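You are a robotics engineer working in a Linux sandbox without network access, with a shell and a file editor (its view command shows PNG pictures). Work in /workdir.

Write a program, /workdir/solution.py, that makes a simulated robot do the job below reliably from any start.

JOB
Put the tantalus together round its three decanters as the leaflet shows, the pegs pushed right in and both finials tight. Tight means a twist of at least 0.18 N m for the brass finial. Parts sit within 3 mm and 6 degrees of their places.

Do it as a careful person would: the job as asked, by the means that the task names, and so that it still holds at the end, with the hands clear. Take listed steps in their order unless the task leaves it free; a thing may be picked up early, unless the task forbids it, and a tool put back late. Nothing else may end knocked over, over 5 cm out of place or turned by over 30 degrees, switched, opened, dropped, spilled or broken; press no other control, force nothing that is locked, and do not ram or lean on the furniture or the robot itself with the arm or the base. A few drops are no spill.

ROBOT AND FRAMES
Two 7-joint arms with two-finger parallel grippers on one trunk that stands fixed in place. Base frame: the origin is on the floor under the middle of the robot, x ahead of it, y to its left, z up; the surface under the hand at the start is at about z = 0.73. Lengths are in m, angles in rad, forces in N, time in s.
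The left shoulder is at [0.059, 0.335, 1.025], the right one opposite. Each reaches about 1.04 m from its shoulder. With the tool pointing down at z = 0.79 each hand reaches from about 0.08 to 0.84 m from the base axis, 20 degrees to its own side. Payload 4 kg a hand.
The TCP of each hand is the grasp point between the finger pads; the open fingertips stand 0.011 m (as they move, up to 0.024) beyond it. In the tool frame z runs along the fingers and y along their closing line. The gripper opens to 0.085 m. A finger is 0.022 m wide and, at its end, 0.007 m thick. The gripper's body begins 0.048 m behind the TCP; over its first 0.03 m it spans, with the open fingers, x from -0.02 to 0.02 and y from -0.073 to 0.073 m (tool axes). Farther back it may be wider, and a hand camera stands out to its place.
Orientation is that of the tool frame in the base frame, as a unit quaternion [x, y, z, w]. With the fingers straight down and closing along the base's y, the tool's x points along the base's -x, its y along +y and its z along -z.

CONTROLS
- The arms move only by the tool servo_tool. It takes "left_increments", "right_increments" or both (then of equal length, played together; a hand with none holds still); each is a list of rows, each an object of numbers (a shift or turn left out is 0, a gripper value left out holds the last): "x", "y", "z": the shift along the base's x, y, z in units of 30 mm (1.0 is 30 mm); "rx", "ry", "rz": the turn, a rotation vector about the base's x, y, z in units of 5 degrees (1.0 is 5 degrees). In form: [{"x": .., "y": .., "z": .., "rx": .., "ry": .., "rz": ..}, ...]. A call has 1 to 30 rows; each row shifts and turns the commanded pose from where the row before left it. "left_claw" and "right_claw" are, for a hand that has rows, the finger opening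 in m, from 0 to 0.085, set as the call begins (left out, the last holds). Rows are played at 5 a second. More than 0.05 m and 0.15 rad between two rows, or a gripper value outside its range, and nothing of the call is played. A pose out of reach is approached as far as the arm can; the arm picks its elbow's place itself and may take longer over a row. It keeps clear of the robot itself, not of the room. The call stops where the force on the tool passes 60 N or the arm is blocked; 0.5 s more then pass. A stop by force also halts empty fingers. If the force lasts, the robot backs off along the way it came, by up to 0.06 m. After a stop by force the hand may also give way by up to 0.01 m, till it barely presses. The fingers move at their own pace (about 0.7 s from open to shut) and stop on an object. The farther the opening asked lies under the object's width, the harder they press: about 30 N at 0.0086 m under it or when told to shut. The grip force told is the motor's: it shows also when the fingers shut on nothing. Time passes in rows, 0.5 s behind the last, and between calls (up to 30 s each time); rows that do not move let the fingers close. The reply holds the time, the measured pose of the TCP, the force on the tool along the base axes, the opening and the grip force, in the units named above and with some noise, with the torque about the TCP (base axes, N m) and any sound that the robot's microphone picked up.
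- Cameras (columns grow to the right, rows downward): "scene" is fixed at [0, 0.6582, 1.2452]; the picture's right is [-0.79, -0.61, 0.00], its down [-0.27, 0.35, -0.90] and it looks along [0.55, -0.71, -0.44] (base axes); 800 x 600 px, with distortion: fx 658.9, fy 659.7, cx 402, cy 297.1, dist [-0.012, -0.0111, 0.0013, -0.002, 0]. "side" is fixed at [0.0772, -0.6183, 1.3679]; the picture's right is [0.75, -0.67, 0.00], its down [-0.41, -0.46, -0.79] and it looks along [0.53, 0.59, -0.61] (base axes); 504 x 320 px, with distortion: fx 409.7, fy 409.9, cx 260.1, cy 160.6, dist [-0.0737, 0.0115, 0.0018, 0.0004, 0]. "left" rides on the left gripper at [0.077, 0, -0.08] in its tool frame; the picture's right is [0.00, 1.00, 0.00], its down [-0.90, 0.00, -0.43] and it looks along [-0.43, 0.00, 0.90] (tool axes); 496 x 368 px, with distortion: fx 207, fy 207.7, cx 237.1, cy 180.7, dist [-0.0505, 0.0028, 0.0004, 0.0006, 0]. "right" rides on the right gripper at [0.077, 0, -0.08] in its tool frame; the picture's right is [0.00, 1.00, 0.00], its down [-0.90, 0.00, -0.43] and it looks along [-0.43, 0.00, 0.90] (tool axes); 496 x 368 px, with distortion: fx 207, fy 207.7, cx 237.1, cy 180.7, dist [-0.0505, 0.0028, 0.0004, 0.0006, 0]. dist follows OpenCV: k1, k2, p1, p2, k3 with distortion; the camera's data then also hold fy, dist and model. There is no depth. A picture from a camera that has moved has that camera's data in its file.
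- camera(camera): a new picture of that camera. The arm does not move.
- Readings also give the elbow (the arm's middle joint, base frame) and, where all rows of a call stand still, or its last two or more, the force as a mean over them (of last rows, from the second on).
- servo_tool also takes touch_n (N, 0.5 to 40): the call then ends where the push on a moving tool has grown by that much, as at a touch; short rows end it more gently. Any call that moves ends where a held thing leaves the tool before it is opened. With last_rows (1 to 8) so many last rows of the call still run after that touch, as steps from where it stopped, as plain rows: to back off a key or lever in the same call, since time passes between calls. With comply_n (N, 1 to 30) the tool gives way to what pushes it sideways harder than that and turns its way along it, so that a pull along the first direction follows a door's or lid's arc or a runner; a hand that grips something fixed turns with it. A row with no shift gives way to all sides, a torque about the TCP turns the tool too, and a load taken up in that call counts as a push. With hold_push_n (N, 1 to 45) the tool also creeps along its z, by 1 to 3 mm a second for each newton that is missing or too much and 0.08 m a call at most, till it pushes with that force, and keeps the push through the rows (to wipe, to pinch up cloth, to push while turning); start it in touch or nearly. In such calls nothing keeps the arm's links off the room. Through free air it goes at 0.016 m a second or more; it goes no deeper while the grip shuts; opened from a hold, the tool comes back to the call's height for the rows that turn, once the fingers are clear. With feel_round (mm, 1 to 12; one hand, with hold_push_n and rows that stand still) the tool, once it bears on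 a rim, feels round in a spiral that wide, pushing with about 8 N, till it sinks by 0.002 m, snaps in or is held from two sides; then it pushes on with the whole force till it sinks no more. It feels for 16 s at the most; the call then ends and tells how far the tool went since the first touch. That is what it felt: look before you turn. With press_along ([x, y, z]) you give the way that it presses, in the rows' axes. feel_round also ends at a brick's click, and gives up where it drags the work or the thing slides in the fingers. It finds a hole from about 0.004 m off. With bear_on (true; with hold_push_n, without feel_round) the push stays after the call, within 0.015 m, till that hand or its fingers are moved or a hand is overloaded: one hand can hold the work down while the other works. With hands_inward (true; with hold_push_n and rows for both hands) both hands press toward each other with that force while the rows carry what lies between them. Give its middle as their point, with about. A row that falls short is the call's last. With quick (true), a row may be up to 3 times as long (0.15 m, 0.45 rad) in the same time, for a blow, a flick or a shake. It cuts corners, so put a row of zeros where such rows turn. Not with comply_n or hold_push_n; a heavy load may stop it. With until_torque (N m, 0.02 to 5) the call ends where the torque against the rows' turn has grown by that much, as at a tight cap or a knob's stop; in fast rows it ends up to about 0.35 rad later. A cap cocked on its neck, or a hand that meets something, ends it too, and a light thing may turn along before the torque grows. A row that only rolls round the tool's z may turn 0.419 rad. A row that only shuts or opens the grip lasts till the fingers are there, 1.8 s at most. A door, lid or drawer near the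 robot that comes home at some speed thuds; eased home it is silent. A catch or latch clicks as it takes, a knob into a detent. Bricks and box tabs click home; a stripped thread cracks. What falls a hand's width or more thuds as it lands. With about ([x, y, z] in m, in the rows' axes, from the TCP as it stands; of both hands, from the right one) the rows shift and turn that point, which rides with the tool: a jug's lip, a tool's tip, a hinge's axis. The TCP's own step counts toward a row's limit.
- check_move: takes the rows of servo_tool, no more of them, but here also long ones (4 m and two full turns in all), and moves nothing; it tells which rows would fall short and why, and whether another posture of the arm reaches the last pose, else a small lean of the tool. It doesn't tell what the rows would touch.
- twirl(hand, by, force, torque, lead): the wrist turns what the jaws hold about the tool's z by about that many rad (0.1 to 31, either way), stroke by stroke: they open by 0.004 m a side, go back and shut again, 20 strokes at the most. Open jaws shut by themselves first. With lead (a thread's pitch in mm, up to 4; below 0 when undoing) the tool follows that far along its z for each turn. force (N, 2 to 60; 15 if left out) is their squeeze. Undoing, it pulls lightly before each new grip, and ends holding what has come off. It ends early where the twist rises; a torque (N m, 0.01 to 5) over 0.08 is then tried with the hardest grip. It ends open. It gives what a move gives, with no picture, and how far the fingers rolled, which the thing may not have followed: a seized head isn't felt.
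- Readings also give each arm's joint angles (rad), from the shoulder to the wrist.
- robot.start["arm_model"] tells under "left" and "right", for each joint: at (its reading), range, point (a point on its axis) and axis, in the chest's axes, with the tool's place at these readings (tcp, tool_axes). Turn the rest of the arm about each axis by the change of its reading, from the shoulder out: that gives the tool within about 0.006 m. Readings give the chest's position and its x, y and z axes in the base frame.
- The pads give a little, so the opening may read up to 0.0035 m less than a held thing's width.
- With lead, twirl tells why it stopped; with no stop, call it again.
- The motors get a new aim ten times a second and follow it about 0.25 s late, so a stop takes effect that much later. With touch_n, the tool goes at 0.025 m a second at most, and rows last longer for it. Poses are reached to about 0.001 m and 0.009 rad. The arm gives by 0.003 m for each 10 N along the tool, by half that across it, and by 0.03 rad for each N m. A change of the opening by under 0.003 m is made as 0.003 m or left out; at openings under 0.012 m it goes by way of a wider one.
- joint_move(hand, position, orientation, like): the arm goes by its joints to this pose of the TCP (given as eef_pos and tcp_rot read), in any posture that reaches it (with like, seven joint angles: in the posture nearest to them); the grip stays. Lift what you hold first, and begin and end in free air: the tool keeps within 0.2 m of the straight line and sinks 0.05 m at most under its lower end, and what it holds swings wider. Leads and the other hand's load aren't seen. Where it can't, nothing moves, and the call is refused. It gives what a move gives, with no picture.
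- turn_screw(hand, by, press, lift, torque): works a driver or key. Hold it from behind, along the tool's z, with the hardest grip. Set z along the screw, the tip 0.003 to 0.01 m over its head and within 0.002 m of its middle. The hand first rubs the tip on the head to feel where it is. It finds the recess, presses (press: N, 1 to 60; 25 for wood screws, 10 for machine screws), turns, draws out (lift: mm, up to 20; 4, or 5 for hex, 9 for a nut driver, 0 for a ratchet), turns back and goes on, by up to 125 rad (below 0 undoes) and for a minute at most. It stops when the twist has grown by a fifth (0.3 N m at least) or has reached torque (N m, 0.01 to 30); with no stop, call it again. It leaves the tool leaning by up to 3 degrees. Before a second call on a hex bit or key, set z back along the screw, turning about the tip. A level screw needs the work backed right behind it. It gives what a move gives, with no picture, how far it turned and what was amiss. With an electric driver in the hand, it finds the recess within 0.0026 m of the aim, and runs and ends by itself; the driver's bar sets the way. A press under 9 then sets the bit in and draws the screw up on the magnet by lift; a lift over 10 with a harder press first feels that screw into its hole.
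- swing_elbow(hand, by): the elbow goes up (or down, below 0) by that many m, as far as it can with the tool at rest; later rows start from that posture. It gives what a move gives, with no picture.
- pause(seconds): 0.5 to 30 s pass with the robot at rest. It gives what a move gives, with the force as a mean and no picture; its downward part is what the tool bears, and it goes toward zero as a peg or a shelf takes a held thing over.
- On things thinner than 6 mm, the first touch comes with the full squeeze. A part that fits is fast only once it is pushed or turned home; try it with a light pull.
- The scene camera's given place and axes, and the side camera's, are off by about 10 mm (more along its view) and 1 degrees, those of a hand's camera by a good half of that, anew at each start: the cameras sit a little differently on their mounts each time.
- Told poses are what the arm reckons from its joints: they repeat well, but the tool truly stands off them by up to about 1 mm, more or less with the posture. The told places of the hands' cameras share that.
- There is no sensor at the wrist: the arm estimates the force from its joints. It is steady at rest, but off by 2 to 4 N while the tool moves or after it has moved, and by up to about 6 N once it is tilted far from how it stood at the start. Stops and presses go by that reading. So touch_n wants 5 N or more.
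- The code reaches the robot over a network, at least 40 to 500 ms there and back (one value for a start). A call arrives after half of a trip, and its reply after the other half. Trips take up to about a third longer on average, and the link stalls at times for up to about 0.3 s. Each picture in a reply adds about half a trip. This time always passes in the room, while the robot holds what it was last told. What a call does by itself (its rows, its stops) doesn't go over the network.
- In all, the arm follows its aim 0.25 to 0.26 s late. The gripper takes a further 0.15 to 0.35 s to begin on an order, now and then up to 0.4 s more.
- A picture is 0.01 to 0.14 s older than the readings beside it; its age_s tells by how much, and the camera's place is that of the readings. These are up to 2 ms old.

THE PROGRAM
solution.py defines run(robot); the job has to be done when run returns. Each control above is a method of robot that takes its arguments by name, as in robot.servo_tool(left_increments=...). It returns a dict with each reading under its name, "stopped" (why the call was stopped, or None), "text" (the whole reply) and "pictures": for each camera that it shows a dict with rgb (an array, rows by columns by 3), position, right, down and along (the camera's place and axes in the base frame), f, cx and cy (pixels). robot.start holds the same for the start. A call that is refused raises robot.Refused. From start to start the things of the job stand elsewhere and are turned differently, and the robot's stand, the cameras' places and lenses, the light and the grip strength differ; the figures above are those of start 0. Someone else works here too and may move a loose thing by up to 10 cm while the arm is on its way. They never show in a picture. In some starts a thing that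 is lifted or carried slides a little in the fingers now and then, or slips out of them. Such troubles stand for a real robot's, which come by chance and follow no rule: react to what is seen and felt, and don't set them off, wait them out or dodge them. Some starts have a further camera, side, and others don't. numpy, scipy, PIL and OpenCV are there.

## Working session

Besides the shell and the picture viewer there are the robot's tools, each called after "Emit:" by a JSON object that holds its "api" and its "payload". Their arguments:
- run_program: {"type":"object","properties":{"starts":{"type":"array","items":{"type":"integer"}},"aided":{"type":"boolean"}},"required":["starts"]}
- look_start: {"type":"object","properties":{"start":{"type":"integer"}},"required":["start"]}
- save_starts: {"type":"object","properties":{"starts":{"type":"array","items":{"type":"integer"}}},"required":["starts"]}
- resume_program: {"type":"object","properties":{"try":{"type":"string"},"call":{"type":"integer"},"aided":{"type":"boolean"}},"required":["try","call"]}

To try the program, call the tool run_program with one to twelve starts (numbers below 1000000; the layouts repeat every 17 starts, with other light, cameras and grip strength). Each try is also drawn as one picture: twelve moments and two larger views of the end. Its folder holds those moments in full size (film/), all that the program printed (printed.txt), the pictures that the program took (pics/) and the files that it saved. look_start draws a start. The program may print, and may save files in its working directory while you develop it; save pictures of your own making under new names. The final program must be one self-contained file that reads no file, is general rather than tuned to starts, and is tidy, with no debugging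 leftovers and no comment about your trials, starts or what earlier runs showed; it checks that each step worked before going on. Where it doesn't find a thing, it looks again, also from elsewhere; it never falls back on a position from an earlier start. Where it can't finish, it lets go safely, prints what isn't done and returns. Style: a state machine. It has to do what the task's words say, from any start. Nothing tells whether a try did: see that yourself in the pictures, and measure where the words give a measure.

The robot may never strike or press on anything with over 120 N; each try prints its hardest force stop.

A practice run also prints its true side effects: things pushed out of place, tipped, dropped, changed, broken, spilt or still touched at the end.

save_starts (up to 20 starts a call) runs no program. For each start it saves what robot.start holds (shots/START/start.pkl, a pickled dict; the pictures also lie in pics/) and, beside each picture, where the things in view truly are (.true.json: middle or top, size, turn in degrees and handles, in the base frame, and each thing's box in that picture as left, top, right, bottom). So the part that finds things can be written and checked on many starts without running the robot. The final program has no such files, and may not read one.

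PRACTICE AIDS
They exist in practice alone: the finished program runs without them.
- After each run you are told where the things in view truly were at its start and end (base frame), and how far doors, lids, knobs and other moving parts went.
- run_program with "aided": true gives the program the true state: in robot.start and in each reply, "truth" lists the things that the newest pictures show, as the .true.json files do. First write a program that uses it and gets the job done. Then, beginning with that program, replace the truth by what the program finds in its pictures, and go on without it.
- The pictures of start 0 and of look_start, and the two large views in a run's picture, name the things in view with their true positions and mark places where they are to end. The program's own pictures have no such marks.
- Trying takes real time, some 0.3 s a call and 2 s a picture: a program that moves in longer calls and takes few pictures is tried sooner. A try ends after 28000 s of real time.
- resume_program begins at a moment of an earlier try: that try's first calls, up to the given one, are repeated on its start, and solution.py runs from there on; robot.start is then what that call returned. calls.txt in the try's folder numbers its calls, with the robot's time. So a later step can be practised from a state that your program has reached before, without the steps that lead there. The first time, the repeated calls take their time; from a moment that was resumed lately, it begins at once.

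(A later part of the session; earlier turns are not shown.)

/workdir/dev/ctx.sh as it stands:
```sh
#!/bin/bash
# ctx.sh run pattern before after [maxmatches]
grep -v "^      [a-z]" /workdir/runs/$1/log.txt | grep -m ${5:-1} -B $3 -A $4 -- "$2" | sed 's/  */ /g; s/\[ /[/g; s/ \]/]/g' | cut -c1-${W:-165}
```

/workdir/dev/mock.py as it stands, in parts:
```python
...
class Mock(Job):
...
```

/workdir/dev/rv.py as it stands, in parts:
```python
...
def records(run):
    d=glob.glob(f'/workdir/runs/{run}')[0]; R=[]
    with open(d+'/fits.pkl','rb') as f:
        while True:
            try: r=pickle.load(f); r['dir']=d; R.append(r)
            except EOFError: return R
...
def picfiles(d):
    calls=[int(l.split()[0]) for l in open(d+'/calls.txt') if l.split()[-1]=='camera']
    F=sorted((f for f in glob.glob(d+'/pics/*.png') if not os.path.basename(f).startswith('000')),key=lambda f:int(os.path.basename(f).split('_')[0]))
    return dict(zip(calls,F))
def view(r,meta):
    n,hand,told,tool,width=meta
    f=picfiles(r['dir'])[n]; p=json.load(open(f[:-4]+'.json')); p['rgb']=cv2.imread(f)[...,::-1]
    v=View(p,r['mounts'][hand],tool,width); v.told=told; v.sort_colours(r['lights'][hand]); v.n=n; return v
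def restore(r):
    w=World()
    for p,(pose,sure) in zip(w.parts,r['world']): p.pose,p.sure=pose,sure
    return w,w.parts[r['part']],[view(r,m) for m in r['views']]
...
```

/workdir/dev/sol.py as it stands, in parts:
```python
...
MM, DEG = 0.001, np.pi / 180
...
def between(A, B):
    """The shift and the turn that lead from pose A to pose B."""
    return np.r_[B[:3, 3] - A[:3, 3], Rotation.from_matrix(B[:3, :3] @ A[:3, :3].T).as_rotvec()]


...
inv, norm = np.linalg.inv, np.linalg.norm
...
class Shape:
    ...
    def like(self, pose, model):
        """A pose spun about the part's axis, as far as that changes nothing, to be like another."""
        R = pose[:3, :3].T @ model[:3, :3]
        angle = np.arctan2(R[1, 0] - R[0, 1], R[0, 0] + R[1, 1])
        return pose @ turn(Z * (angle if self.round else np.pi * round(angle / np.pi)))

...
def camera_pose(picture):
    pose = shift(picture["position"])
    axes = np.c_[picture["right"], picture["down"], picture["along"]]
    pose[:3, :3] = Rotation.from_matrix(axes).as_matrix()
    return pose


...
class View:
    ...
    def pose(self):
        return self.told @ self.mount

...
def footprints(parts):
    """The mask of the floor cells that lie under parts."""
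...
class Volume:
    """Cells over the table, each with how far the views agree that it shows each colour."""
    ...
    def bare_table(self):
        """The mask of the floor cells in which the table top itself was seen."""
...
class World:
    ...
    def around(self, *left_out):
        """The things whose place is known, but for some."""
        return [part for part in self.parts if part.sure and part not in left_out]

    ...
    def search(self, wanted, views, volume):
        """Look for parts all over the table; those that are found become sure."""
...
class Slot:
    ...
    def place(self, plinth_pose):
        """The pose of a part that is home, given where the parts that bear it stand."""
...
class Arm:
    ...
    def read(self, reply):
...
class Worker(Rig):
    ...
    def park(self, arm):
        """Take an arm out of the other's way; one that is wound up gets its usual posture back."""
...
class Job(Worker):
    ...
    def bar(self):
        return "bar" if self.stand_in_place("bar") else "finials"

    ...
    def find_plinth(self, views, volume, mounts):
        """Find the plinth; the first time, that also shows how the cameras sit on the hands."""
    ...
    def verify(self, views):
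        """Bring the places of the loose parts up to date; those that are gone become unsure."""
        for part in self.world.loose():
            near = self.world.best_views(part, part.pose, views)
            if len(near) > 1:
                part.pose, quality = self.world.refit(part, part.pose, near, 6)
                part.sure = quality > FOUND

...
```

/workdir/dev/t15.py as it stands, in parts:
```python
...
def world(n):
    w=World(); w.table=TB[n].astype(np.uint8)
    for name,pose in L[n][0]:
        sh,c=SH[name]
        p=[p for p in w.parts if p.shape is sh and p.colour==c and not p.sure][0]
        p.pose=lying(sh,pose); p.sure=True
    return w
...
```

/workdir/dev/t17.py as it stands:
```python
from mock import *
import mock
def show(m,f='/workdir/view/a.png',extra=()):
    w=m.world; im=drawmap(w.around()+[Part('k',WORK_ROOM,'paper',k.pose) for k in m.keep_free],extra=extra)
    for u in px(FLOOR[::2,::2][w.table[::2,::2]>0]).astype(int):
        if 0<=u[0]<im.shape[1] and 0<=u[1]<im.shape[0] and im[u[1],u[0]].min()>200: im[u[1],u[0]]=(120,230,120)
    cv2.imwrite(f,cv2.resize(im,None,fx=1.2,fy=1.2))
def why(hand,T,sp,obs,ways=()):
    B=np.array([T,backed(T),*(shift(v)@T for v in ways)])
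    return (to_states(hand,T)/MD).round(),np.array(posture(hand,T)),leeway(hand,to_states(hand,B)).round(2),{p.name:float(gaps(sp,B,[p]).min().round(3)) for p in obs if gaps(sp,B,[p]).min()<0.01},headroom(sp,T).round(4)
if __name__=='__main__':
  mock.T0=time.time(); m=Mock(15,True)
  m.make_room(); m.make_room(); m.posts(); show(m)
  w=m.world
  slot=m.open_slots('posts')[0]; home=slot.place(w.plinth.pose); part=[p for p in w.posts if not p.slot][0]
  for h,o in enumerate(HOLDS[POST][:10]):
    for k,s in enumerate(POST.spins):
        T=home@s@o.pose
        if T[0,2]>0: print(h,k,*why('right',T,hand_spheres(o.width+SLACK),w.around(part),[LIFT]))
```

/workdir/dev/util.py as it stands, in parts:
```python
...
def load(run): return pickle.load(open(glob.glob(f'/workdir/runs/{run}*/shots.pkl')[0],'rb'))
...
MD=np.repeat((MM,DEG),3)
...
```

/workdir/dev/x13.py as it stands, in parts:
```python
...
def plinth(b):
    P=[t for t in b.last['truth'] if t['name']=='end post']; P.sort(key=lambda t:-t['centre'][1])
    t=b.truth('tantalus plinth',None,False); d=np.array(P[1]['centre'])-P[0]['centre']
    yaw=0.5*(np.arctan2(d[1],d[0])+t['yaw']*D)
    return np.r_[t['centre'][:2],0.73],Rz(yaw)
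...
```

```bash
cd /workdir && grep -h JOINT_MOVE runs/0{19,20}*/log.txt | head; W=200 dev/ctx.sh 020_start7 "forearm on" 14 12; grep -n "1073\|1074\|1075\|1076" runs/020_start7/calls.txt | head -5
```

```text
 260    361   JOINT_MOVE [0.026, -0.016, 0.319, 1.635, 0.002, 1.517, 2.21]
 304    496   JOINT_MOVE [0.312, -0.019, 0.6, 1.639, 0.01, 1.52, 2.203]
1057 1722 go l [571 300 1019 0 0 45] n2 3s twist 89/58 bend 1.39 q [2.546, -0.997, 1.501, 1.293, 1.026, 1.78, 1.583]
1060 1726 go l [451 459 1020 0 0 114] n2 4s twist 141/109 bend 1.26 q [1.911, -0.784, 1.494, 1.656, 0.782, 1.559, 0.689]
1063 1730 go l [501 129 1021 0 0 115] n2 3s twist 172/148 bend 1.35 q [2.861, -0.754, 1.805, 1.398, 0.73, 1.543, 0.138]
1066 1734 go l [450 259 1020 0 0 205] n2 4s twist 234/228 bend 1.25 q [2.48, -0.387, 2.039, 1.696, 0.363, 1.281, -0.946]
1069 1738 go l [470 249 1020 0 0 285] n2 4s twist 308/308 bend 1.27 q [2.719, -0.358, 2.36, 1.621, 0.258, 1.274, -2.232]
1073 1746 go l [299 420 1050 0 0 70] n2 8s twist 111/68 bend 1.34 q [1.566, -0.803, 0.955, 1.97, 0.627, 1.681, 1.21]
1075 1749 go r [401 -228 1020 0 0 325] n2 3s twist 313/295 bend 1.23 q [0.625, 0.147, 0.393, 1.796, -0.059, 1.211, 2.321]
1078 1752 go r [570 -300 1019 0 0 315] n2 3s twist 324/303 bend 1.38 q [0.347, 0.531, 0.504, 1.279, -0.251, 1.396, 2.506]
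1081 1756 go r [450 -460 1020 0 0 245] n2 4s twist 279/251 bend 1.26 q [0.293, 0.328, 0.841, 1.648, -0.255, 1.276, 1.728]
1084 1759 go r [501 -129 1020 0 0 246] n2 4s twist 238/212 bend 1.34 q [0.874, 0.497, 0.737, 1.396, -0.34, 1.375, 1.012]
1087 1764 go r [452 -258 1020 0 0 155] n2 4s twist 170/132 bend 1.25 q [1.035, 0.407, 1.22, 1.691, -0.393, 1.325, -0.178]
1090 1768 go r [471 -249 1020 0 0 75] n2 4s twist 105/52 bend 1.27 q [1.091, 0.675, 1.564, 1.632, -0.674, 1.513, -1.316]
1091 1768 look_round 
1094 1782 go r [300 -420 1050 0 0 290] n2 14s twist 268/291 bend 1.33 q [1.299, -0.555, 1.037, 1.977, 0.478, 1.475, 1.539]
1096 1786 STOPPED stopped in row 20 (left hand): the arm was blocked (forearm on something outside); the commanded pose is now the measured one
1096 1786 SETBACK stopped in row 20 (left hand): the arm was blocked (forearm on something outside); the commanded pose is now the measured one
1096 1786 RECOVER cpu 68
1100 1795 go l [300 420 1049 0 0 70] n2 5s twist 110/69 bend 1.33 q [1.55, -0.782, 0.963, 1.977, 0.623, 1.66, 1.227]
1100 1795 MAKE_ROOM cpu 68
1100 1795 POSTS cpu 68
1100 1795 MOVE_PLINTH cpu 68
1100 1795 PEGS cpu 68
1100 1795 DECANTERS cpu 68
1100 1795 STOPPERS cpu 68
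1100 1795 BAR cpu 68
1100 1795 SETBACK the hands don't get at the bar
1100 1795 RECOVER cpu 68
650:650 1073.7 s check_move
651:651 1074.0 s check_move
1073:1073 1746.4 s servo_tool
1074:1074 1746.6 s check_move
1075:1075 1749.1 s servo_tool
```

View /workdir/runs/020_start7/film.png

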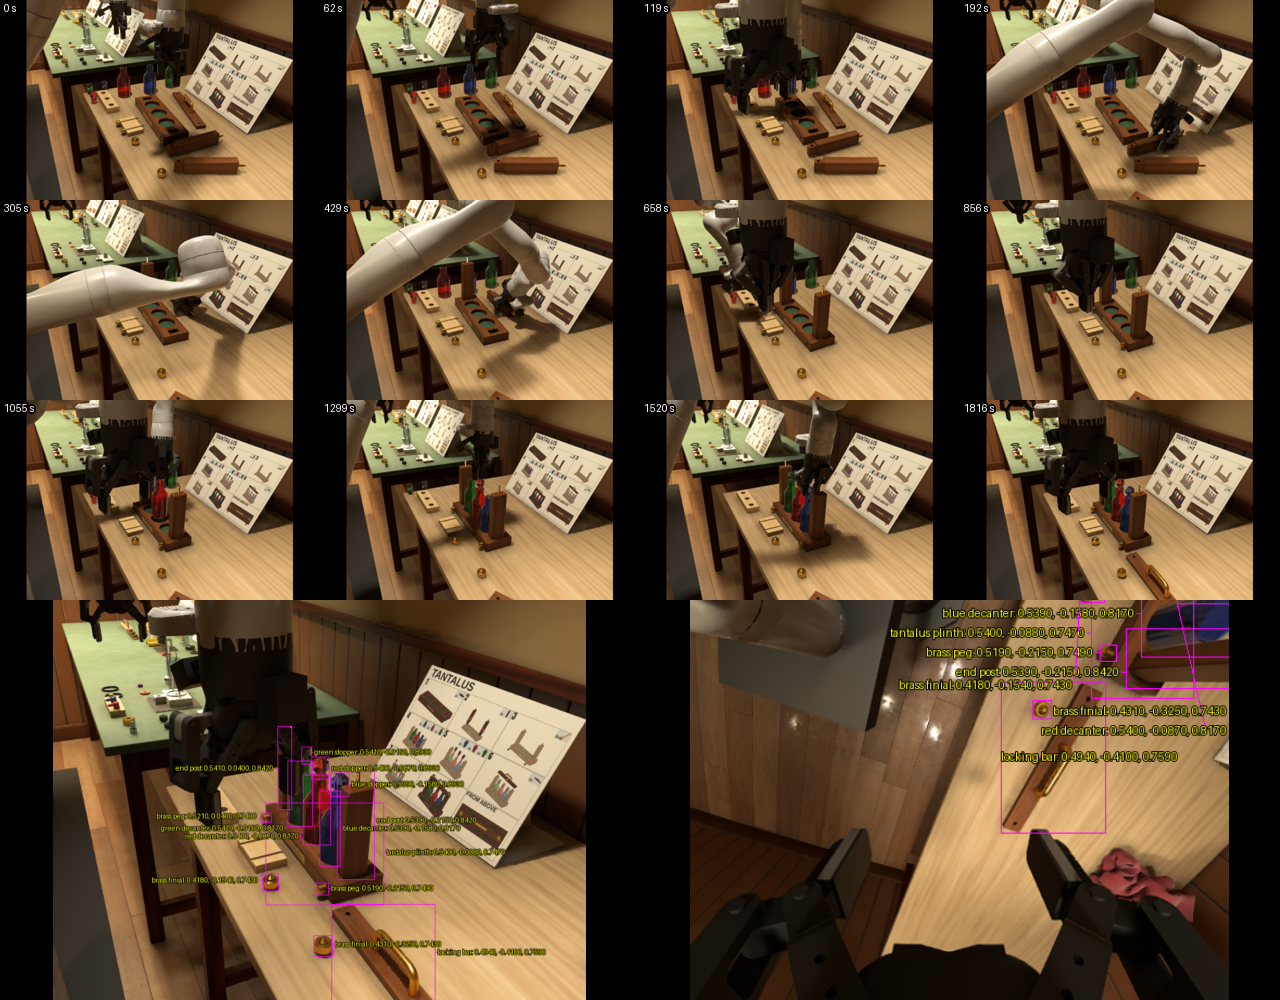

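```bash
cd /workdir && W=170 dev/ctx.sh 020_start7 "bar slipped" 26 6; cat > dev/t25.py <<'EOF'
from t17 import *
from rv import *
run,n0,n1=sys.argv[1],int(sys.argv[2]),int(sys.argv[3])
R=records(run); r=[r for r in R if r['n']<n0][-1]
w,_,_=restore(r)
F=picfiles(r['dir']); views=[]
cit={}
for q in R:
    for (n,hand,told,tool,width) in q['views']: cit[hand]=inv(tool)@told
for n,f in F.items():
    if n0<=n<=n1:
        hand='left' if 'left' in f else 'right'; p=json.load(open(f[:-4]+'.json')); told=camera_pose(p)
        views.append(view(r,(n,hand,told,told@inv(cit[hand]),0.085)))
print(len(views),[(p.name,p.sure) for p in w.parts if not p.sure])
for name in sys.argv[4:]:
    for p in w.parts:
        if p.name==name: p.sure=False
vol=Volume(views); w.table|=vol.bare_table()
lost=[p for p in w.parts if not p.sure]
w.search(lost,views,vol)
for p in lost: print(p.name,p.sure,p.pose is not None and (p.centre/MM,p.pose[:3,:3].round(2)))
EOF
cd dev && OMP_NUM_THREADS=1 python3 t25.py 020_start7 1050 1091 bar
```

```text
1000 1638 short: left hand would fall short row 27, 28, 29, 30 (row 27: joint 1 at its end (1 is at the shoulder); short by 0.013 m and 0.017 rad; another posture of the 
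1001 1638 short: left hand would fall short row 25, 26, 27, 28, 29, 30 (row 25: joint 1 at its end (1 is at the shoulder); short by 0.006 m and 0.0 rad; another posture o
1003 1643 go l [514 159 1021 0 0 173] n2 5s twist 213/203 bend 1.35 q [2.927, -0.569, 2.229, 1.391, 0.449, 1.398, -0.574]
1006 1647 go l [534 147 1019 0 0 253] n2 4s twist 293/283 bend 1.38 q [2.986, -0.621, 2.255, 1.306, 0.475, 1.433, -1.976]
1009 1654 go l [299 422 1050 0 0 70] n2 7s twist 121/68 bend 1.34 q [1.714, -0.942, 0.873, 1.967, 0.686, 1.827, 1.025]
1011 1657 go r [464 -127 1020 0 0 357] n2 3s twist 331/321 bend 1.30 q [0.478, 0.365, 0.023, 1.492, -0.009, 1.285, 2.635]
1014 1660 go r [634 -197 1020 0 0 347] n2 3s twist 336/328 bend 1.55 q [0.257, 0.714, 0.066, 0.899, -0.037, 1.532, 2.714]
1017 1664 go r [513 -357 1020 0 0 277] n2 4s twist 288/269 bend 1.30 q [0.188, 0.372, 0.365, 1.501, -0.136, 1.288, 1.881]
1020 1668 go r [564 -28 1020 0 0 277] n2 4s twist 252/240 bend 1.54 q [0.658, 0.71, 0.288, 0.92, -0.188, 1.532, 1.258]
1023 1672 go r [514 -158 1020 0 0 187] n2 4s twist 182/157 bend 1.34 q [0.782, 0.49, 0.691, 1.389, -0.318, 1.372, 0.035]
1026 1676 go r [534 -147 1019 0 0 107] n2 4s twist 111/77 bend 1.38 q [0.916, 0.637, 1.028, 1.309, -0.536, 1.482, -1.211]
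1027 1676 -> 
1027 1676 MAKE_ROOM cpu 61
1027 1676 POSTS cpu 61
1027 1676 MOVE_PLINTH cpu 61
1027 1676 PEGS cpu 61
1027 1676 DECANTERS cpu 61
1027 1676 STOPPERS cpu 61
1027 1676 BAR cpu 61
1028 1676 take bar right [521. -455. 789. 0. -20. 90.] -> [540. -92. 982. 0. -20. 90.] 
1030 1683 go r [521 -474 841 0 -20 90] n3 7s twist 155/120 bend 1.03 q [-0.021, 0.876, 0.85, 1.55, -0.89, 1.365, -0.443]
1031 1683 fit bar q 0.80 x1 d [-0.8 2.1 0. 0. 0. -0.2] err [-0.3 -0.1 0.] tilt 0/0 yaw 90.0/-90.0
1036 1688 fit bar q 0.84 x1 d [0. -0.3 0. 0. 0. 0.1] err [-0.3 -0.3 0.] tilt 0/0 yaw 90.1/-90.0
1042 1698 fit bar q 0.53 x1 d [-0.2 -0.2 0. 0. 0. 0.] err [-0.5 -0.5 0.] tilt 0/0 yaw 90.1/-90.0
1047 1706 -> w 11.6 F [0.8 -0.7 -2.9]
1049 1708 STOPPED stopped in row 5 (right hand): the held thing left the tool; the commanded pose is now the measured one
1049 1708 SETBACK the bar slipped out of the fingers
1049 1708 RECOVER cpu 62
1052 1717 go r [300 -421 1049 0 0 290] n2 7s twist 302/292 bend 1.33 q [0.403, -0.166, 0.653, 1.97, 0.106, 1.304, 2.136]
1052 1717 SURVEY cpu 62
1054 1719 go l [400 229 1020 0 0 35] n2 3s twist 106/65 bend 1.23 q [2.428, -0.848, 1.269, 1.815, 0.803, 1.628, 1.295]
1057 1722 go l [571 300 1019 0 0 45] n2 3s twist 89/58 bend 1.39 q [2.546, -0.997, 1.501, 1.293, 1.026, 1.78, 1.583]
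1060 1726 go l [451 459 1020 0 0 114] n2 4s twist 141/109 bend 1.26 q [1.911, -0.784, 1.494, 1.656, 0.782, 1.559, 0.689]
12 []
bar True (array([ 493.19, -412.34,  757.75]), array([[-0.01,  1.  ,  0.  ],
       [-1.  , -0.01,  0.  ],
       [ 0.  ,  0.  ,  1.  ]]))
```

```bash
cd /workdir/dev && cat >> t25.py <<'EOF'
mock.T0=time.time(); m=Mock(7,True)
for p,q in zip(m.world.parts,w.parts): p.pose,p.sure=q.pose,q.sure
w=m.world
for step in ('posts','pegs','decanters','stoppers'):
    for slot in m.steps[step]:
        part=min(slot.parts,key=lambda p:norm(p.centre-(w.plinth.pose@slot.pose)[:3,3])); part.slot=slot; slot.done=True
        print(part.name,(between(slot.place(w.plinth.pose),part.shape.like(part.pose,slot.place(w.plinth.pose)))/MD).round(1))
for a in m.arms.values(): m.park(a)
show(m)
try: print(m.bar())
except Setback as e: print(e)
EOF
OMP_NUM_THREADS=1 python3 t25.py 020_start7 1050 1091 bar
```

```text
12 []
bar True (array([ 493.19, -412.34,  757.75]), array([[-0.01,  1.  ,  0.  ],
       [-1.  , -0.01,  0.  ],
       [ 0.  ,  0.  ,  1.  ]]))
post [ 0.   0.4  0.   0.   0.  -0. ]
post [ 0.4  0.5  0.   0.   0.  -0. ]
peg [-0.3  0.7 -0.3  0.   0.  -0. ]
peg [-0.4 -0.5 -0.4  0.   0.  -0. ]
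green decanter [ 2.  -1.2  0.   0.   0.   0. ]
red decanter [2.2 0.5 0.  0.  0.  0. ]
blue decanter [ 1.5  0.5  0.   0.   0.  -0. ]
green stopper [ 0.   0.  -0.2  0.   0.  -0. ]
red stopper [ 0.   0.  -0.3  0.   0.  -0. ]
blue stopper [ 0.   0.  -0.3  0.   0.  -0. ]
  take bar right [ 493. -412.  790.    0.    0.  269.] -> [540. -88. 983.   0.   0. 270.]  8 0
bar
```

```bash
cd /workdir/dev && cat > t26.py <<'EOF'
from t17 import *
from rv import *
run,n0,n1=sys.argv[1],int(sys.argv[2]),int(sys.argv[3])
R=records(run); r=[r for r in R if r['n']<n0][-1]
w,_,_=restore(r)
F=picfiles(r['dir']); views=[]; cit={}
for q in R:
    for (n,hand,told,tool,width) in q['views']: cit[hand]=inv(tool)@told
for n,f in F.items():
    if n0<=n<=n1:
        hand='left' if 'left' in f else 'right'; p=json.load(open(f[:-4]+'.json')); told=camera_pose(p)
        views.append(view(r,(n,hand,told,told@inv(cit[hand]),0.085)))
mock.T0=time.time(); m=Mock(7,True)
for p,q in zip(m.world.parts,w.parts): p.pose,p.sure=q.pose,q.sure
w=m.world
for step in ('posts','pegs','decanters','stoppers'):
    for slot in m.steps[step]:
        part=min(slot.parts,key=lambda p:norm(p.centre-(w.plinth.pose@slot.pose)[:3,3])); part.slot=slot; slot.done=True
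w.bar.sure=False
vol=Volume(views); w.table|=vol.bare_table()
old=w.plinth.pose
m.find_plinth(views,vol,[]); print(between(old,w.plinth.pose)/MD)
m.verify(views)
lost=[p for p in w.parts if not p.sure]
w.search(lost,views,vol)
for p in lost: print(p.name,p.sure,p.pose is not None and (p.centre/MM,p.pose[:3,:3].round(2)))
for a in m.arms.values(): m.park(a)
show(m)
try: print(m.bar())
except Setback as e: print(e)
EOF
OMP_NUM_THREADS=1 python3 t26.py 020_start7 1050 1091; grep -n "^ *10[0-9][0-9].*bar " ../runs/020_start7/log.txt | head -0;  grep -c . ../runs/020_start7/log.txt; sed -n '1091,1112p' ../runs/020_start7/calls.txt | tr '\n' ';'; W=150 ./ctx.sh 020_start7 "post is not where" 22 14
```

```text
[-0.  -0.2  0.   0.   0.  -0.3]
bar True (array([ 493.19, -412.34,  757.75]), array([[-0.01,  1.  ,  0.  ],
       [-1.  , -0.01,  0.  ],
       [ 0.  ,  0.  ,  1.  ]]))
  take bar right [ 493. -412.  790.    0.    0.  269.] -> [540. -89. 983.   0.   0. 269.]  8 3
bar
804
1091 1767.8 s camera;1092 1774.1 s check_move;1093 1780.8 s servo_tool;1094 1781.7 s servo_tool;1095 1781.9 s check_move;1096 1786.5 s servo_tool;1097 1788.2 s servo_tool;1098 1790.0 s servo_tool;1099 1790.2 s check_move;1100 1795.1 s servo_tool;1101 1796.8 s servo_tool;1102 1798.6 s servo_tool;1103 1800.3 s servo_tool;1104 1802.1 s servo_tool;1105 1803.8 s servo_tool;1106 1805.5 s servo_tool;1107 1807.3 s servo_tool;1108 1809.0 s servo_tool;1109 1810.8 s servo_tool;1110 1812.5 s servo_tool;1111 1814.2 s servo_tool;1112 1816.0 s servo_tool; 942 1552 r [0.2 0.1 0.] F [2.2 -1.9 21.1]
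 943 1554 r [-0.6 -0.1 0.] F [4.7 -0.8 17.]
 944 1556 r [-0.4 0.2 0.] F [3.3 -0.7 12.7]
 945 1558 r [-0.3 -0.2 0.1] F [3.4 -1.1 9.]
 946 1559 r [-0.6 0.6 0.3] F [2.4 -2.2 6.8]
 947 1561 r [0.5 -0.5 -0.2] F [1.4 -1.5 1.6]
 947 1561 -> gone 6.1 True
 948 1563 STOPPERS cpu 58
 948 1563 BAR cpu 58
 949 1563 take bar right [489. -540. 790. 0. 0. 300.] -> [539. -89. 983. 0. 0. 270.] 
 951 1568 go r [490 -540 844 0 0 299] n3 5s twist 343/313 bend 0.84 q [-0.173, 0.648, 0.44, 1.705, -0.342, 0.86, 2.843]
 952 1568 fit bar q 0.61 x1 d [-0.2 0.8 0. 0. 0. 0.7] err [-0.7 -1.6 0.] tilt 0/0 yaw 120.3/-60.0
 958 1577 fit bar q 0.77 x1 d [0.2 -0.4 0. 0. 0. -0.4] err [-0.5 -2. 0.] tilt 0/0 yaw 119.9/-60.0
 964 1586 -> w 11.6 F [0.9 -1.9 -2.1]
 966 1592 go r [538 -90 1020 0 0 270] n3 6s twist 250/235 bend 1.42 q [0.635, 0.565, 0.319, 1.185, -0.171, 1.412, 1.227]
 966 1592 insert 
 968 1595 go r [493 -161 1040 0 0 269] n3 3s twist 255/239 bend 1.38 q [0.581, 0.387, 0.323, 1.405, -0.126, 1.37, 1.304]
 971 1598 go r [494 9 1041 0 0 269] n2 3s twist 237/225 bend 1.50 q [0.803, 0.595, 0.283, 1.061, -0.155, 1.496, 1.002]
 974 1601 go r [539 -90 1020 0 0 269] n3 3s twist 250/235 bend 1.41 q [0.63, 0.564, 0.309, 1.187, -0.166, 1.407, 1.218]
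 974 1601 line_up 
 975 1601 fit bar held q 0.58 x1 d [-0.2 0.6 -0. 0.1 0.1 0.1] err [-0.1 -1.7 0.5] tilt 0/0 yaw 89.5/-91.0
 975 1601 host post q 0.0 x3 d [0. 0. 0. 0. 0. 0.] err [-0.8 -1.6 0.7] tilt 0/0 yaw 89.5/90.0
 975 1601 SETBACK the post is not where it was
 975 1601 RECOVER cpu 58
 976 1604 put_anywhere 
 978 1610 go r [520 -452 820 0 0 270] n3 7s twist 303/271 bend 0.78 q [-0.009, 0.681, 0.393, 1.728, -0.342, 0.803, 2.14]
 978 1610 put_down 
 979 1610 fit bar held q 0.65 x1 d [-0.1 0.1 0.2 0.1 0.1 -0.] err [-0.6 -1.7 0.] tilt 0/0 yaw 90.5/-90.0
 982 1615 lower F [0.9 -0.4 -1.1]
 985 1620 -> [-0.3 -0.5 0.3 -0.1 0.2 -0.1] F [2.2 -0.3 0.1]
 988 1625 fit bar q 0.55 x1 d [0.3 -0.8 0. 0. 0. 0.2] err [-0.1 -2.3 0.] tilt 0/0 yaw 90.1/-90.0
 990 1628 go r [300 -420 1050 0 0 290] n2 4s twist 307/292 bend 1.33 q [0.077, -0.134, 0.389, 1.963, 0.047, 1.3, 2.21]
 990 1628 SURVEY cpu 59
 992 1632 go l [464 127 1020 0 0 3] n2 3s twist 66/39 bend 1.30 q [2.812, -0.724, 1.723, 1.517, 0.717, 1.513, 1.997]
 995 1634 go l [634 198 1020 0 0 13] n2 3s twist 51/32 bend 1.53 q [2.916, -0.942, 1.88, 0.934, 0.895, 1.721, 2.257]
 998 1638 go l [515 358 1020 0 0 83] n2 4s twist 106/91 bend 1.31 q [2.344, -0.588, 1.97, 1.508, 0.548, 1.405, 1.29]
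1000 1638 short: left hand would fall short row 27, 28, 29, 30 (row 27: joint 1 at its end (1 is at the shoulder); short by 0.013 m and 0.017 rad; ano
```

```bash
cd /workdir/dev && grep -n "SURVEY\|MAKE_ROOM" ../runs/020_start7/log.txt | awk '{print $2,$4}' | tr '\n' ' ' ; python3 - <<'EOF'
s=open('/workdir/dev/t26.py').read()
s=s.replace("w.bar.sure=False\n","""w.bar.sure=False
w.table[:]=0
def getviews(a,b):
    V=[]
    for n,f in F.items():
        if a<=n<=b:
            hand='left' if 'left' in f else 'right'; p=json.load(open(f[:-4]+'.json')); told=camera_pose(p)
            V.append(view(r,(n,hand,told,told@inv(cit[hand]),0.085)))
    return V
for a,b in ((0,41),(990,1027)):
    w.table|=Volume(getviews(a,b)).bare_table()
w.table |= cv2.dilate(footprints(w.around(*w.fixtures)), np.ones((11, 11)))
""")
open('/workdir/dev/t26.py','w').write(s)
EOF
OMP_NUM_THREADS=1 python3 t26.py 020_start7 1050 1091
```

```text
0 SURVEY 68 MAKE_ROOM 99 MAKE_ROOM 194 SURVEY 248 MAKE_ROOM 512 MAKE_ROOM 567 SURVEY 619 MAKE_ROOM 990 SURVEY 1676 cpu 1717 cpu 1795 cpu 1799 cpu 1802 cpu 1806 cpu 1809 cpu 1812 cpu [-0.  -0.2  0.   0.   0.  -0.3]
bar True (array([1043.06,  397.11,  743.09]), array([[ 0.95,  0.1 ,  0.3 ],
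       [ 0.32, -0.31, -0.9 ],
       [ 0.  ,  0.95, -0.33]]))
the hands don't get at the bar
```

View /workdir/view/a.png

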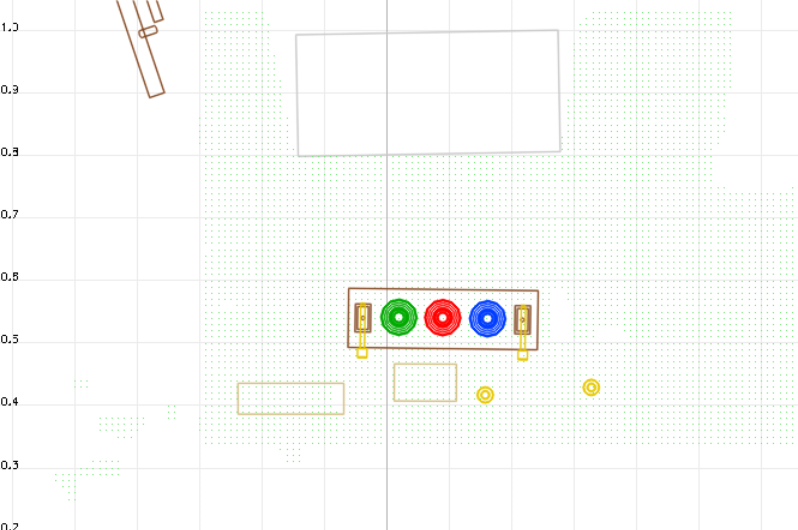

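```bash
cd /workdir && grep -v "^      [a-z]" runs/020_start3/log.txt | awk '$1>=95 && $1<=620' | grep -v " go [lr]\|line_up" | sed 's/  */ /g; s/\[ /[/g; s/ \]/]/g' | cut -c1-140 | awk '{ if ($1>=215) print }' | head -130
```

```text
 219 320 -> 4 views
 219 320 -> 
 219 320 MAKE_ROOM cpu 41
 222 331 take bar right [678. -79. 790. 0. 0. 278.] -> [610. -540. 790. 0. 0. 240.] stop
 225 336 fit bar q 0.62 x1 d [-0.5 -0.5 0. 0. 0. -0.2] err [0.6 -0. 0.] tilt 0/0 yaw 97.5/-83.0
 231 344 fit bar q 0.67 x1 d [0.1 -0.5 0. 0. 0. -0.1] err [0.6 -0.6 0.] tilt 0/0 yaw 97.4/-83.0
 234 349 -> w 11.5 F [0.9 2.1 -0.]
 236 355 put_down 
 237 355 fit bar held q 0.65 x1 d [-0.1 -0.1 0.3 -0.2 0. 0.1] err [0. -0.9 0.3] tilt 0/0 yaw 60.3/-120.0
 241 360 lower F [-0.1 0.5 -1.7]
 244 365 -> [0.5 -0. 0.2 0. 0.1 -0.1] F [-0.8 1.3 1.]
 247 369 fit bar q 0.57 x1 d [0.3 0.6 0. 0. 0. 0.4] err [-0.2 -0.4 0.] tilt 0/0 yaw 60.3/-120.0
 247 369 MAKE_ROOM cpu 43
 247 369 POSTS cpu 44
 248 369 take post right [582. -278. 762. 0. -25. 185.] -> [521. 48. 847. 0. 65. 178.] 
 251 373 fit post q 0.68 x1 d [-0.9 0.3 0. 0. 0. 0.1] err [0.2 -0.5 -0.5] tilt 90/90
 257 381 fit post q 0.58 x1 d [0.4 0.3 0. 0. 0. -0.2] err [0.6 -0.2 -0.5] tilt 90/90
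 263 390 -> w 25.9 F [0.5 2.1 -1.4]
 265 398 insert 
 266 398 fit post held q 0.50 x1 d [-0.4 0.1 -0.5 -0.1 0.3 0.] err [2.2 -1.1 -0.] tilt 1/0 yaw 88.1/88.0
 266 398 fit plinth q 0.92 x1 d [0.4 -2.5 0. 0. 0. -0.4] err [1.3 -2.7 -0.1] tilt 0/0 yaw -92.3/-92.0
 271 403 fit post held q 0.52 x1 d [-0.2 0.1 0.1 0. 0.1 0.] err [1.6 -1.4 0.9] tilt 0/1 yaw 87.7/88.0
 271 403 fit plinth q 0.93 x2 d [-0.1 0.2 0. 0. 0. 0.1] err [1.2 -2.5 -0.1] tilt 0/0 yaw -92.2/-92.0
 276 408 fit post held q 0.50 x1 d [-0.1 0. -0. 0. 0. 0.] err [1. -0.3 0.7] tilt 0/0 yaw 87.6/88.0
 276 408 fit plinth q 0.95 x3 d [-0.2 0.2 0. 0. 0. 0.] err [1. -2.3 -0.1] tilt 0/0 yaw -92.2/-92.0
 280 414 lower F [-1.8 1.1 1.5]
 283 419 -> [0.1 -0.8 0.3 0.1 0.2 -0.1] F [-0.9 1.8 2.9]
 284 419 fit post held q 0.59 x1 d [-0.3 -0. 0.1 -0. 0. -0.] err [1.3 -0.3 0.] tilt 0/0 yaw 87.7/88.0
 287 423 measure 
 287 423 fit plinth q 0.86 x1 d [0.5 -1.7 0. 0. 0. 0.] err [1.5 -2. -0.1] tilt 0/0 yaw -92.2/-92.0
 287 423 fit post q 0.84 x1 d [-0.1 1. 0.8 -0.1 -0.3 -0.3] err [1.3 -1.1 1.5] tilt 0/0 yaw 87.5/88.0
 287 423 -> out 0.8
 287 423 POSTS cpu 45
 288 423 take post right [503. -380. 762. 0. -15. 184.] -> [655. -147. 762. 0. -15. 270.] stop
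 291 428 fit post q 0.79 x1 d [-0.6 -0.1 0. 0. -0. 0.2] err [0.4 -0.3 -0.5] tilt 90/90
 297 436 fit post q 0.79 x1 d [-0.9 0. 0. -0. 0. -0.1] err [-0.5 -0.3 -0.5] tilt 90/90
 303 445 -> w 25.9 F [-0.5 1.5 -0.8]
 305 449 put_down 
 306 449 fit post held q 0.71 x1 d [-0. 0.3 0.2 -0.2 -0.1 -0.] err [0.5 -1.6 0.1] tilt 90/90
 310 454 lower F [0.4 1.7 0.3]
 313 459 -> [0.5 0.4 0.2 0.1 0.1 -0.3] F [-0.3 1.3 0.2]
 316 463 fit post q 0.83 x1 d [-0.7 0.7 0. 0. -0. 0.2] err [-0.3 -0.9 -0.5] tilt 90/90
 316 463 POSTS cpu 46
 319 467 take post left [655. -143. 761. -0. 33. 90.] -> [513. -212. 848. 0. -57. -2.] 
 322 475 fit post q 0.78 x1 d [0.2 2.8 0. -0. -0. 0.2] err [-0.1 1.9 -0.5] tilt 90/90
 327 480 fit post q 0.77 x1 d [-0.1 0.2 0. 0. 0. 0.] err [-0.2 2.1 -0.5] tilt 90/90
 331 486 fit post q 0.67 x1 d [-0.2 -0.9 0. 0. 0. 0.1] err [-0.4 1.1 -0.5] tilt 90/90
 337 494 -> w 25.9 F [0.5 -1.2 -1.2]
 339 500 insert 
 340 500 fit post held q 0.93 x1 d [-6. 0.3 3.9 0.2 -0.3 -0.1] err [-5.8 0.9 3.9] tilt 0/0 yaw 87.9/88.0
 340 500 fit plinth q 0.95 x1 d [-2.3 3. 0. 0. 0. 0.3] err [-0.7 1. -0.1] tilt 0/0 yaw -91.9/-92.0
 345 505 fit post held q 0.85 x1 d [0. -0. 0.1 -0. 0. -0.] err [-5.7 1.1 3.9] tilt 0/0 yaw 87.9/88.0
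 345 505 fit plinth q 0.97 x2 d [-0.2 -0.2 0. 0. 0. -0.] err [-1. 0.8 -0.1] tilt 0/0 yaw -91.9/-92.0
 349 508 fit post held q 0.85 x1 d [-0. 0. -0. -0. 0. -0.] err [-5.6 0.7 3.5] tilt 0/0 yaw 87.9/88.0
 349 508 fit plinth q 0.98 x3 d [-0. 0. 0. 0. 0. 0.] err [-1. 0.8 -0.1] tilt 0/0 yaw -91.9/-92.0
 352 511 fit post held q 0.88 x1 d [-0. -0. -0. -0. 0. -0.] err [-6. 0.7 3.6] tilt 0/0 yaw 88.2/88.0
 352 511 fit plinth q 0.99 x4 d [-0. -0.1 0. 0. 0. -0.] err [-1. 0.8 -0.1] tilt 0/0 yaw -91.9/-92.0
 356 517 lower F [2.1 -0.3 -0.1]
 358 519 -> [0.6 -0.5 31.1 -0.1 -0.2 -0.3] F [0.3 0.1 1.9]
 359 519 fit post held q 0.95 x1 d [0. -0. 0.1 0. -0. 0.] err [-5.6 0.9 3.7] tilt 0/0 yaw 87.8/88.0
 361 520 fit post held q 0.85 x1 d [-0.1 -0. -0. -0. 0. -0.] err [-6.1 0.9 3.8] tilt 0/0 yaw 87.8/88.0
 361 520 fit plinth q 0.94 x1 d [0. 0. 0. 0. 0. -0.] err [-1. 0.8 -0.1] tilt 0/0 yaw -91.9/-92.0
 366 525 fit post held q 0.88 x1 d [-0. 0. 0. 0. 0. -0.] err [-5.6 0.4 4.5] tilt 0/0 yaw 88.0/88.0
 366 525 fit plinth q 0.98 x2 d [-0.2 -0.1 0. 0. 0. 0.] err [-1.2 0.7 -0.1] tilt 0/0 yaw -91.9/-92.0
 374 535 lower F [1.9 -1.1 0.3]
 376 538 -> [-0.1 0.3 30.9 0.3 -0.5 0.1] F [2.6 -0.1 0.9]
 377 538 fit post held q 0.79 x1 d [0. -0. 0.1 0. -0. 0.] err [-5.3 0.7 4.6] tilt 1/0 yaw 88.2/88.0
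 379 539 fit post held q 0.82 x1 d [0. -0. -0. -0. 0. -0.] err [-5.4 0.9 4.2] tilt 0/1 yaw 88.2/88.0
 379 539 fit plinth q 0.98 x1 d [0.5 0.2 0. 0. 0. -0.] err [-0.7 0.9 -0.1] tilt 0/0 yaw -91.9/-92.0
 386 548 lower F [2.9 -1.5 -0.1]
 388 550 -> [-0.2 -0.1 31. -0.1 -0.1 0.] F [0.8 -1.6 1.3]
 389 550 fit post held q 0.75 x1 d [0. 0. 0. 0.1 0. -0.] err [-6. 1.3 3.6] tilt 0/0 yaw 88.2/88.0
 391 552 fit post held q 0.75 x1 d [-0.2 -0. -0.3 0. 0.2 0.] err [-5.5 1.1 3.5] tilt 0/1 yaw 88.2/88.0
 391 552 fit plinth q 0.95 x1 d [0. 0.2 0. 0. 0. 0.] err [-0.7 1.1 -0.1] tilt 0/0 yaw -91.9/-92.0
 396 556 fit post held q 0.78 x1 d [0. -0. -0. -0. 0. 0.] err [-5.9 1.3 3.1] tilt 1/0 yaw 88.2/88.0
 396 556 fit plinth q 0.96 x2 d [-0.3 -0.1 0. 0. 0. -0.] err [-1. 1. -0.1] tilt 0/0 yaw -91.9/-92.0
 401 562 fit post held q 0.72 x1 d [-0. -0. -0. -0. 0. -0.] err [-6.3 1.3 3.4] tilt 0/0 yaw 88.2/88.0
 401 562 fit plinth q 0.97 x3 d [-0.1 -0.1 0. 0. 0. 0.] err [-1.1 0.9 -0.1] tilt 0/0 yaw -91.9/-92.0
 407 569 lower F [1.7 0.6 -0.3]
 409 572 -> [0.4 -0.9 30.8 0.1 0.1 0.3] F [3.7 0.9 0.6]
 410 572 fit post held q 0.82 x1 d [0. 0. 0. 0.1 0.1 -0.] err [-5.5 1.3 3.4] tilt 0/1 yaw 88.3/89.0
 412 573 fit post held q 0.78 x1 d [0. -0. -0. -0. 0.1 -0.] err [-5.6 0.7 3.] tilt 0/1 yaw 88.3/88.0
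 412 573 fit plinth q 0.98 x1 d [0.3 -0.3 0. 0. 0. -0.] err [-0.7 0.6 -0.1] tilt 0/0 yaw -91.9/-92.0
 417 578 fit post held q 0.80 x1 d [0. 0. -0.1 0. -0. -0.] err [-5.8 1. 3.4] tilt 0/1 yaw 87.8/88.0
 417 578 fit plinth q 0.95 x2 d [-0.1 0.1 0. 0. 0. 0.] err [-0.9 0.7 -0.1] tilt 0/0 yaw -91.9/-92.0
 422 583 fit post held q 0.76 x1 d [0. -0. 0. -0. -0. -0.] err [-5.3 0.5 3.7] tilt 0/1 yaw 88.2/88.0
 422 583 fit plinth q 0.96 x3 d [-0.2 -0.1 0. 0. 0. 0.] err [-1. 0.7 -0.1] tilt 0/0 yaw -91.9/-92.0
 427 588 fit post held q 0.76 x1 d [0. 0. -0. 0. -0. -0.] err [-5.8 1. 3.4] tilt 0/1 yaw 87.8/88.0
 427 588 fit plinth q 0.98 x4 d [-0. 0. 0. 0. 0. 0.] err [-1.1 0.7 -0.1] tilt 0/0 yaw -91.9/-92.0
 435 598 lower F [1.5 -1.8 -0.3]
 437 600 -> [0.3 0.3 30.4 -0.1 -0.4 -0.3] F [3.4 -0.3 1.9]
 438 600 fit post held q 0.85 x1 d [0.2 -0. 0.4 -0. -0.2 -0.] err [-5.4 0.8 3.4] tilt 1/0 yaw 87.8/88.0
 440 602 fit post held q 0.80 x1 d [-0.2 -0. -0.3 0. 0.2 -0.] err [-5.8 0.7 4.2] tilt 0/0 yaw 87.8/88.0
 440 602 fit plinth q 0.93 x1 d [0.4 0.3 0. 0. 0. -0.] err [-0.6 1. -0.1] tilt 0/0 yaw -91.9/-92.0
 445 607 fit post held q 0.80 x1 d [-0. -0. -0.1 -0. 0. -0.] err [-5.4 0.2 3.6] tilt 0/0 yaw 88.2/89.0
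 445 607 fit plinth q 0.98 x2 d [-0.2 -0.1 0. 0. 0. 0.] err [-0.9 0.9 -0.1] tilt 0/0 yaw -91.9/-92.0
 449 611 fit post held q 0.77 x1 d [0.1 -0. 0.2 -0. -0. -0.] err [-6. 0.4 3.6] tilt 0/1 yaw 88.2/88.0
 449 611 fit plinth q 0.98 x3 d [-0.1 -0.1 0. 0. 0. 0.] err [-1. 0.8 -0.1] tilt 0/0 yaw -91.9/-92.0
 453 616 lower F [1.2 -2.1 -1.1]
 455 618 -> [0.2 -0.4 30.9 -0.1 -0.1 0.2] F [1.5 -1.8 1.1]
 456 618 fit post held q 0.85 x1 d [0. -0. 0.1 0. 0.1 -0.] err [-5.4 0.3 3.3] tilt 0/1 yaw 88.2/88.0
 458 619 fit post held q 0.79 x1 d [-0.1 0. -0.1 -0. 0.1 -0.] err [-5.2 0.5 3.4] tilt 0/1 yaw 88.2/88.0
 458 619 fit plinth q 0.98 x1 d [0.2 0.1 0. 0. 0. 0.] err [-0.8 0.9 -0.1] tilt 0/0 yaw -91.9/-92.0
 462 623 fit post held q 0.82 x1 d [-0. -0. 0. -0. 0. -0.] err [-5.8 0.4 3.4] tilt 0/0 yaw 87.9/88.0
 462 623 fit plinth q 0.98 x2 d [-0.2 -0.1 0. 0. 0. -0.] err [-1. 0.8 -0.1] tilt 0/0 yaw -91.9/-92.0
 468 631 lower F [0.8 -2.2 -1.5]
 470 633 -> [0.6 -0.5 31.1 0.1 0.1 0.2] F [2.4 -2.4 0.]
 471 633 fit post held q 0.82 x1 d [0.2 -0. 0.3 0. -0.1 0.] err [-5.5 0.3 3.5] tilt 0/1 yaw 88.2/88.0
 473 635 fit post held q 0.84 x1 d [-0.2 0. -0.1 -0. 0.1 -0.] err [-5.9 0.2 4.3] tilt 0/1 yaw 88.2/88.0
 473 635 fit plinth q 0.94 x1 d [0.2 -0.1 0. 0. 0. 0.] err [-0.7 0.7 -0.1] tilt 0/0 yaw -91.9/-92.0
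 477 638 fit post held q 0.89 x1 d [-0. 0. 0. -0. 0. -0.] err [-5.7 0.5 4.1] tilt 0/0 yaw 88.2/88.0
 477 638 fit plinth q 0.99 x2 d [-0.3 -0. 0. 0. 0. -0.] err [-1.1 0.7 -0.1] tilt 0/0 yaw -91.9/-92.0
 483 646 lower F [3. -2.2 -1.3]
 485 650 -> [-0.7 -0.7 4.2 -0.2 0. -0.1] F [2.4 -0.4 1.4]
 486 650 fit post held q 0.92 x1 d [0.2 0. 0.2 -0.1 -0.2 -0.] err [-5.4 0.8 3.8] tilt 0/1 yaw 88.0/88.0
 488 651 fit post held q 0.78 x1 d [-0.2 0. -0.3 0. 0.2 -0.] err [-5.8 1.1 3.9] tilt 1/1 yaw 88.0/88.0
 488 651 fit plinth q 0.99 x1 d [0.2 -0.1 0. 0. 0. 0.1] err [-1.9 0.6 -0.1] tilt 0/0 yaw -91.7/-92.0
 493 656 fit post held q 0.78 x1 d [-0. 0. -0.1 -0. 0.1 -0.] err [-6.2 0.7 3.8] tilt 0/0 yaw 88.1/88.0
 493 656 fit plinth q 0.98 x2 d [-0.1 0.1 0. 0. 0. -0.] err [-1.9 0.7 -0.1] tilt 0/0 yaw -91.8/-92.0
 498 662 lower F [1.6 -1.2 -0.]
 500 666 -> [0.1 0.2 4. 0.3 -0.1 -0.2] F [1.5 -1.3 3.6]
 501 666 fit post held q 0.88 x1 d [0.3 0. 0.3 0.2 -0.1 -0.] err [-5.4 0.9 3.9] tilt 0/1 yaw 88.1/88.0
 503 668 fit post held q 0.89 x1 d [-0.2 -0.1 -0.2 0. 0.3 0.] err [-5.6 1. 2.9] tilt 0/1 yaw 88.1/88.0
 503 668 fit plinth q 0.96 x1 d [0.8 -0.7 0. 0. 0. 0.2] err [-1.1 1. -0.1] tilt 0/0 yaw -91.6/-92.0
 508 673 fit post held q 0.82 x1 d [-0. -0. 0.1 -0. 0.2 0.] err [-6. 0.7 3.2] tilt 0/1 yaw 88.5/89.0
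 508 673 fit plinth q 0.97 x2 d [-0.2 -0. 0. 0. 0. -0.] err [-1.3 1. -0.1] tilt 0/0 yaw -91.6/-92.0
 513 678 fit post held q 0.84 x1 d [0. 0. 0.1 0. 0.1 0.] err [-5.2 0.4 3.9] tilt 0/1 yaw 88.3/89.0
 513 678 fit plinth q 0.97 x3 d [0. -0.1 0. 0. 0. 0.] err [-1.3 0.9 -0.1] tilt 0/0 yaw -91.6/-92.0
 518 683 fit post held q 0.87 x1 d [0. 0. 0. -0. 0.1 0.] err [-5.4 0.5 3.7] tilt 0/1 yaw 88.3/89.0
 518 683 fit plinth q 0.98 x4 d [-0.1 -0. 0. 0. 0. -0.] err [-1.3 0.9 -0.1] tilt 0/0 yaw -91.6/-92.0
```

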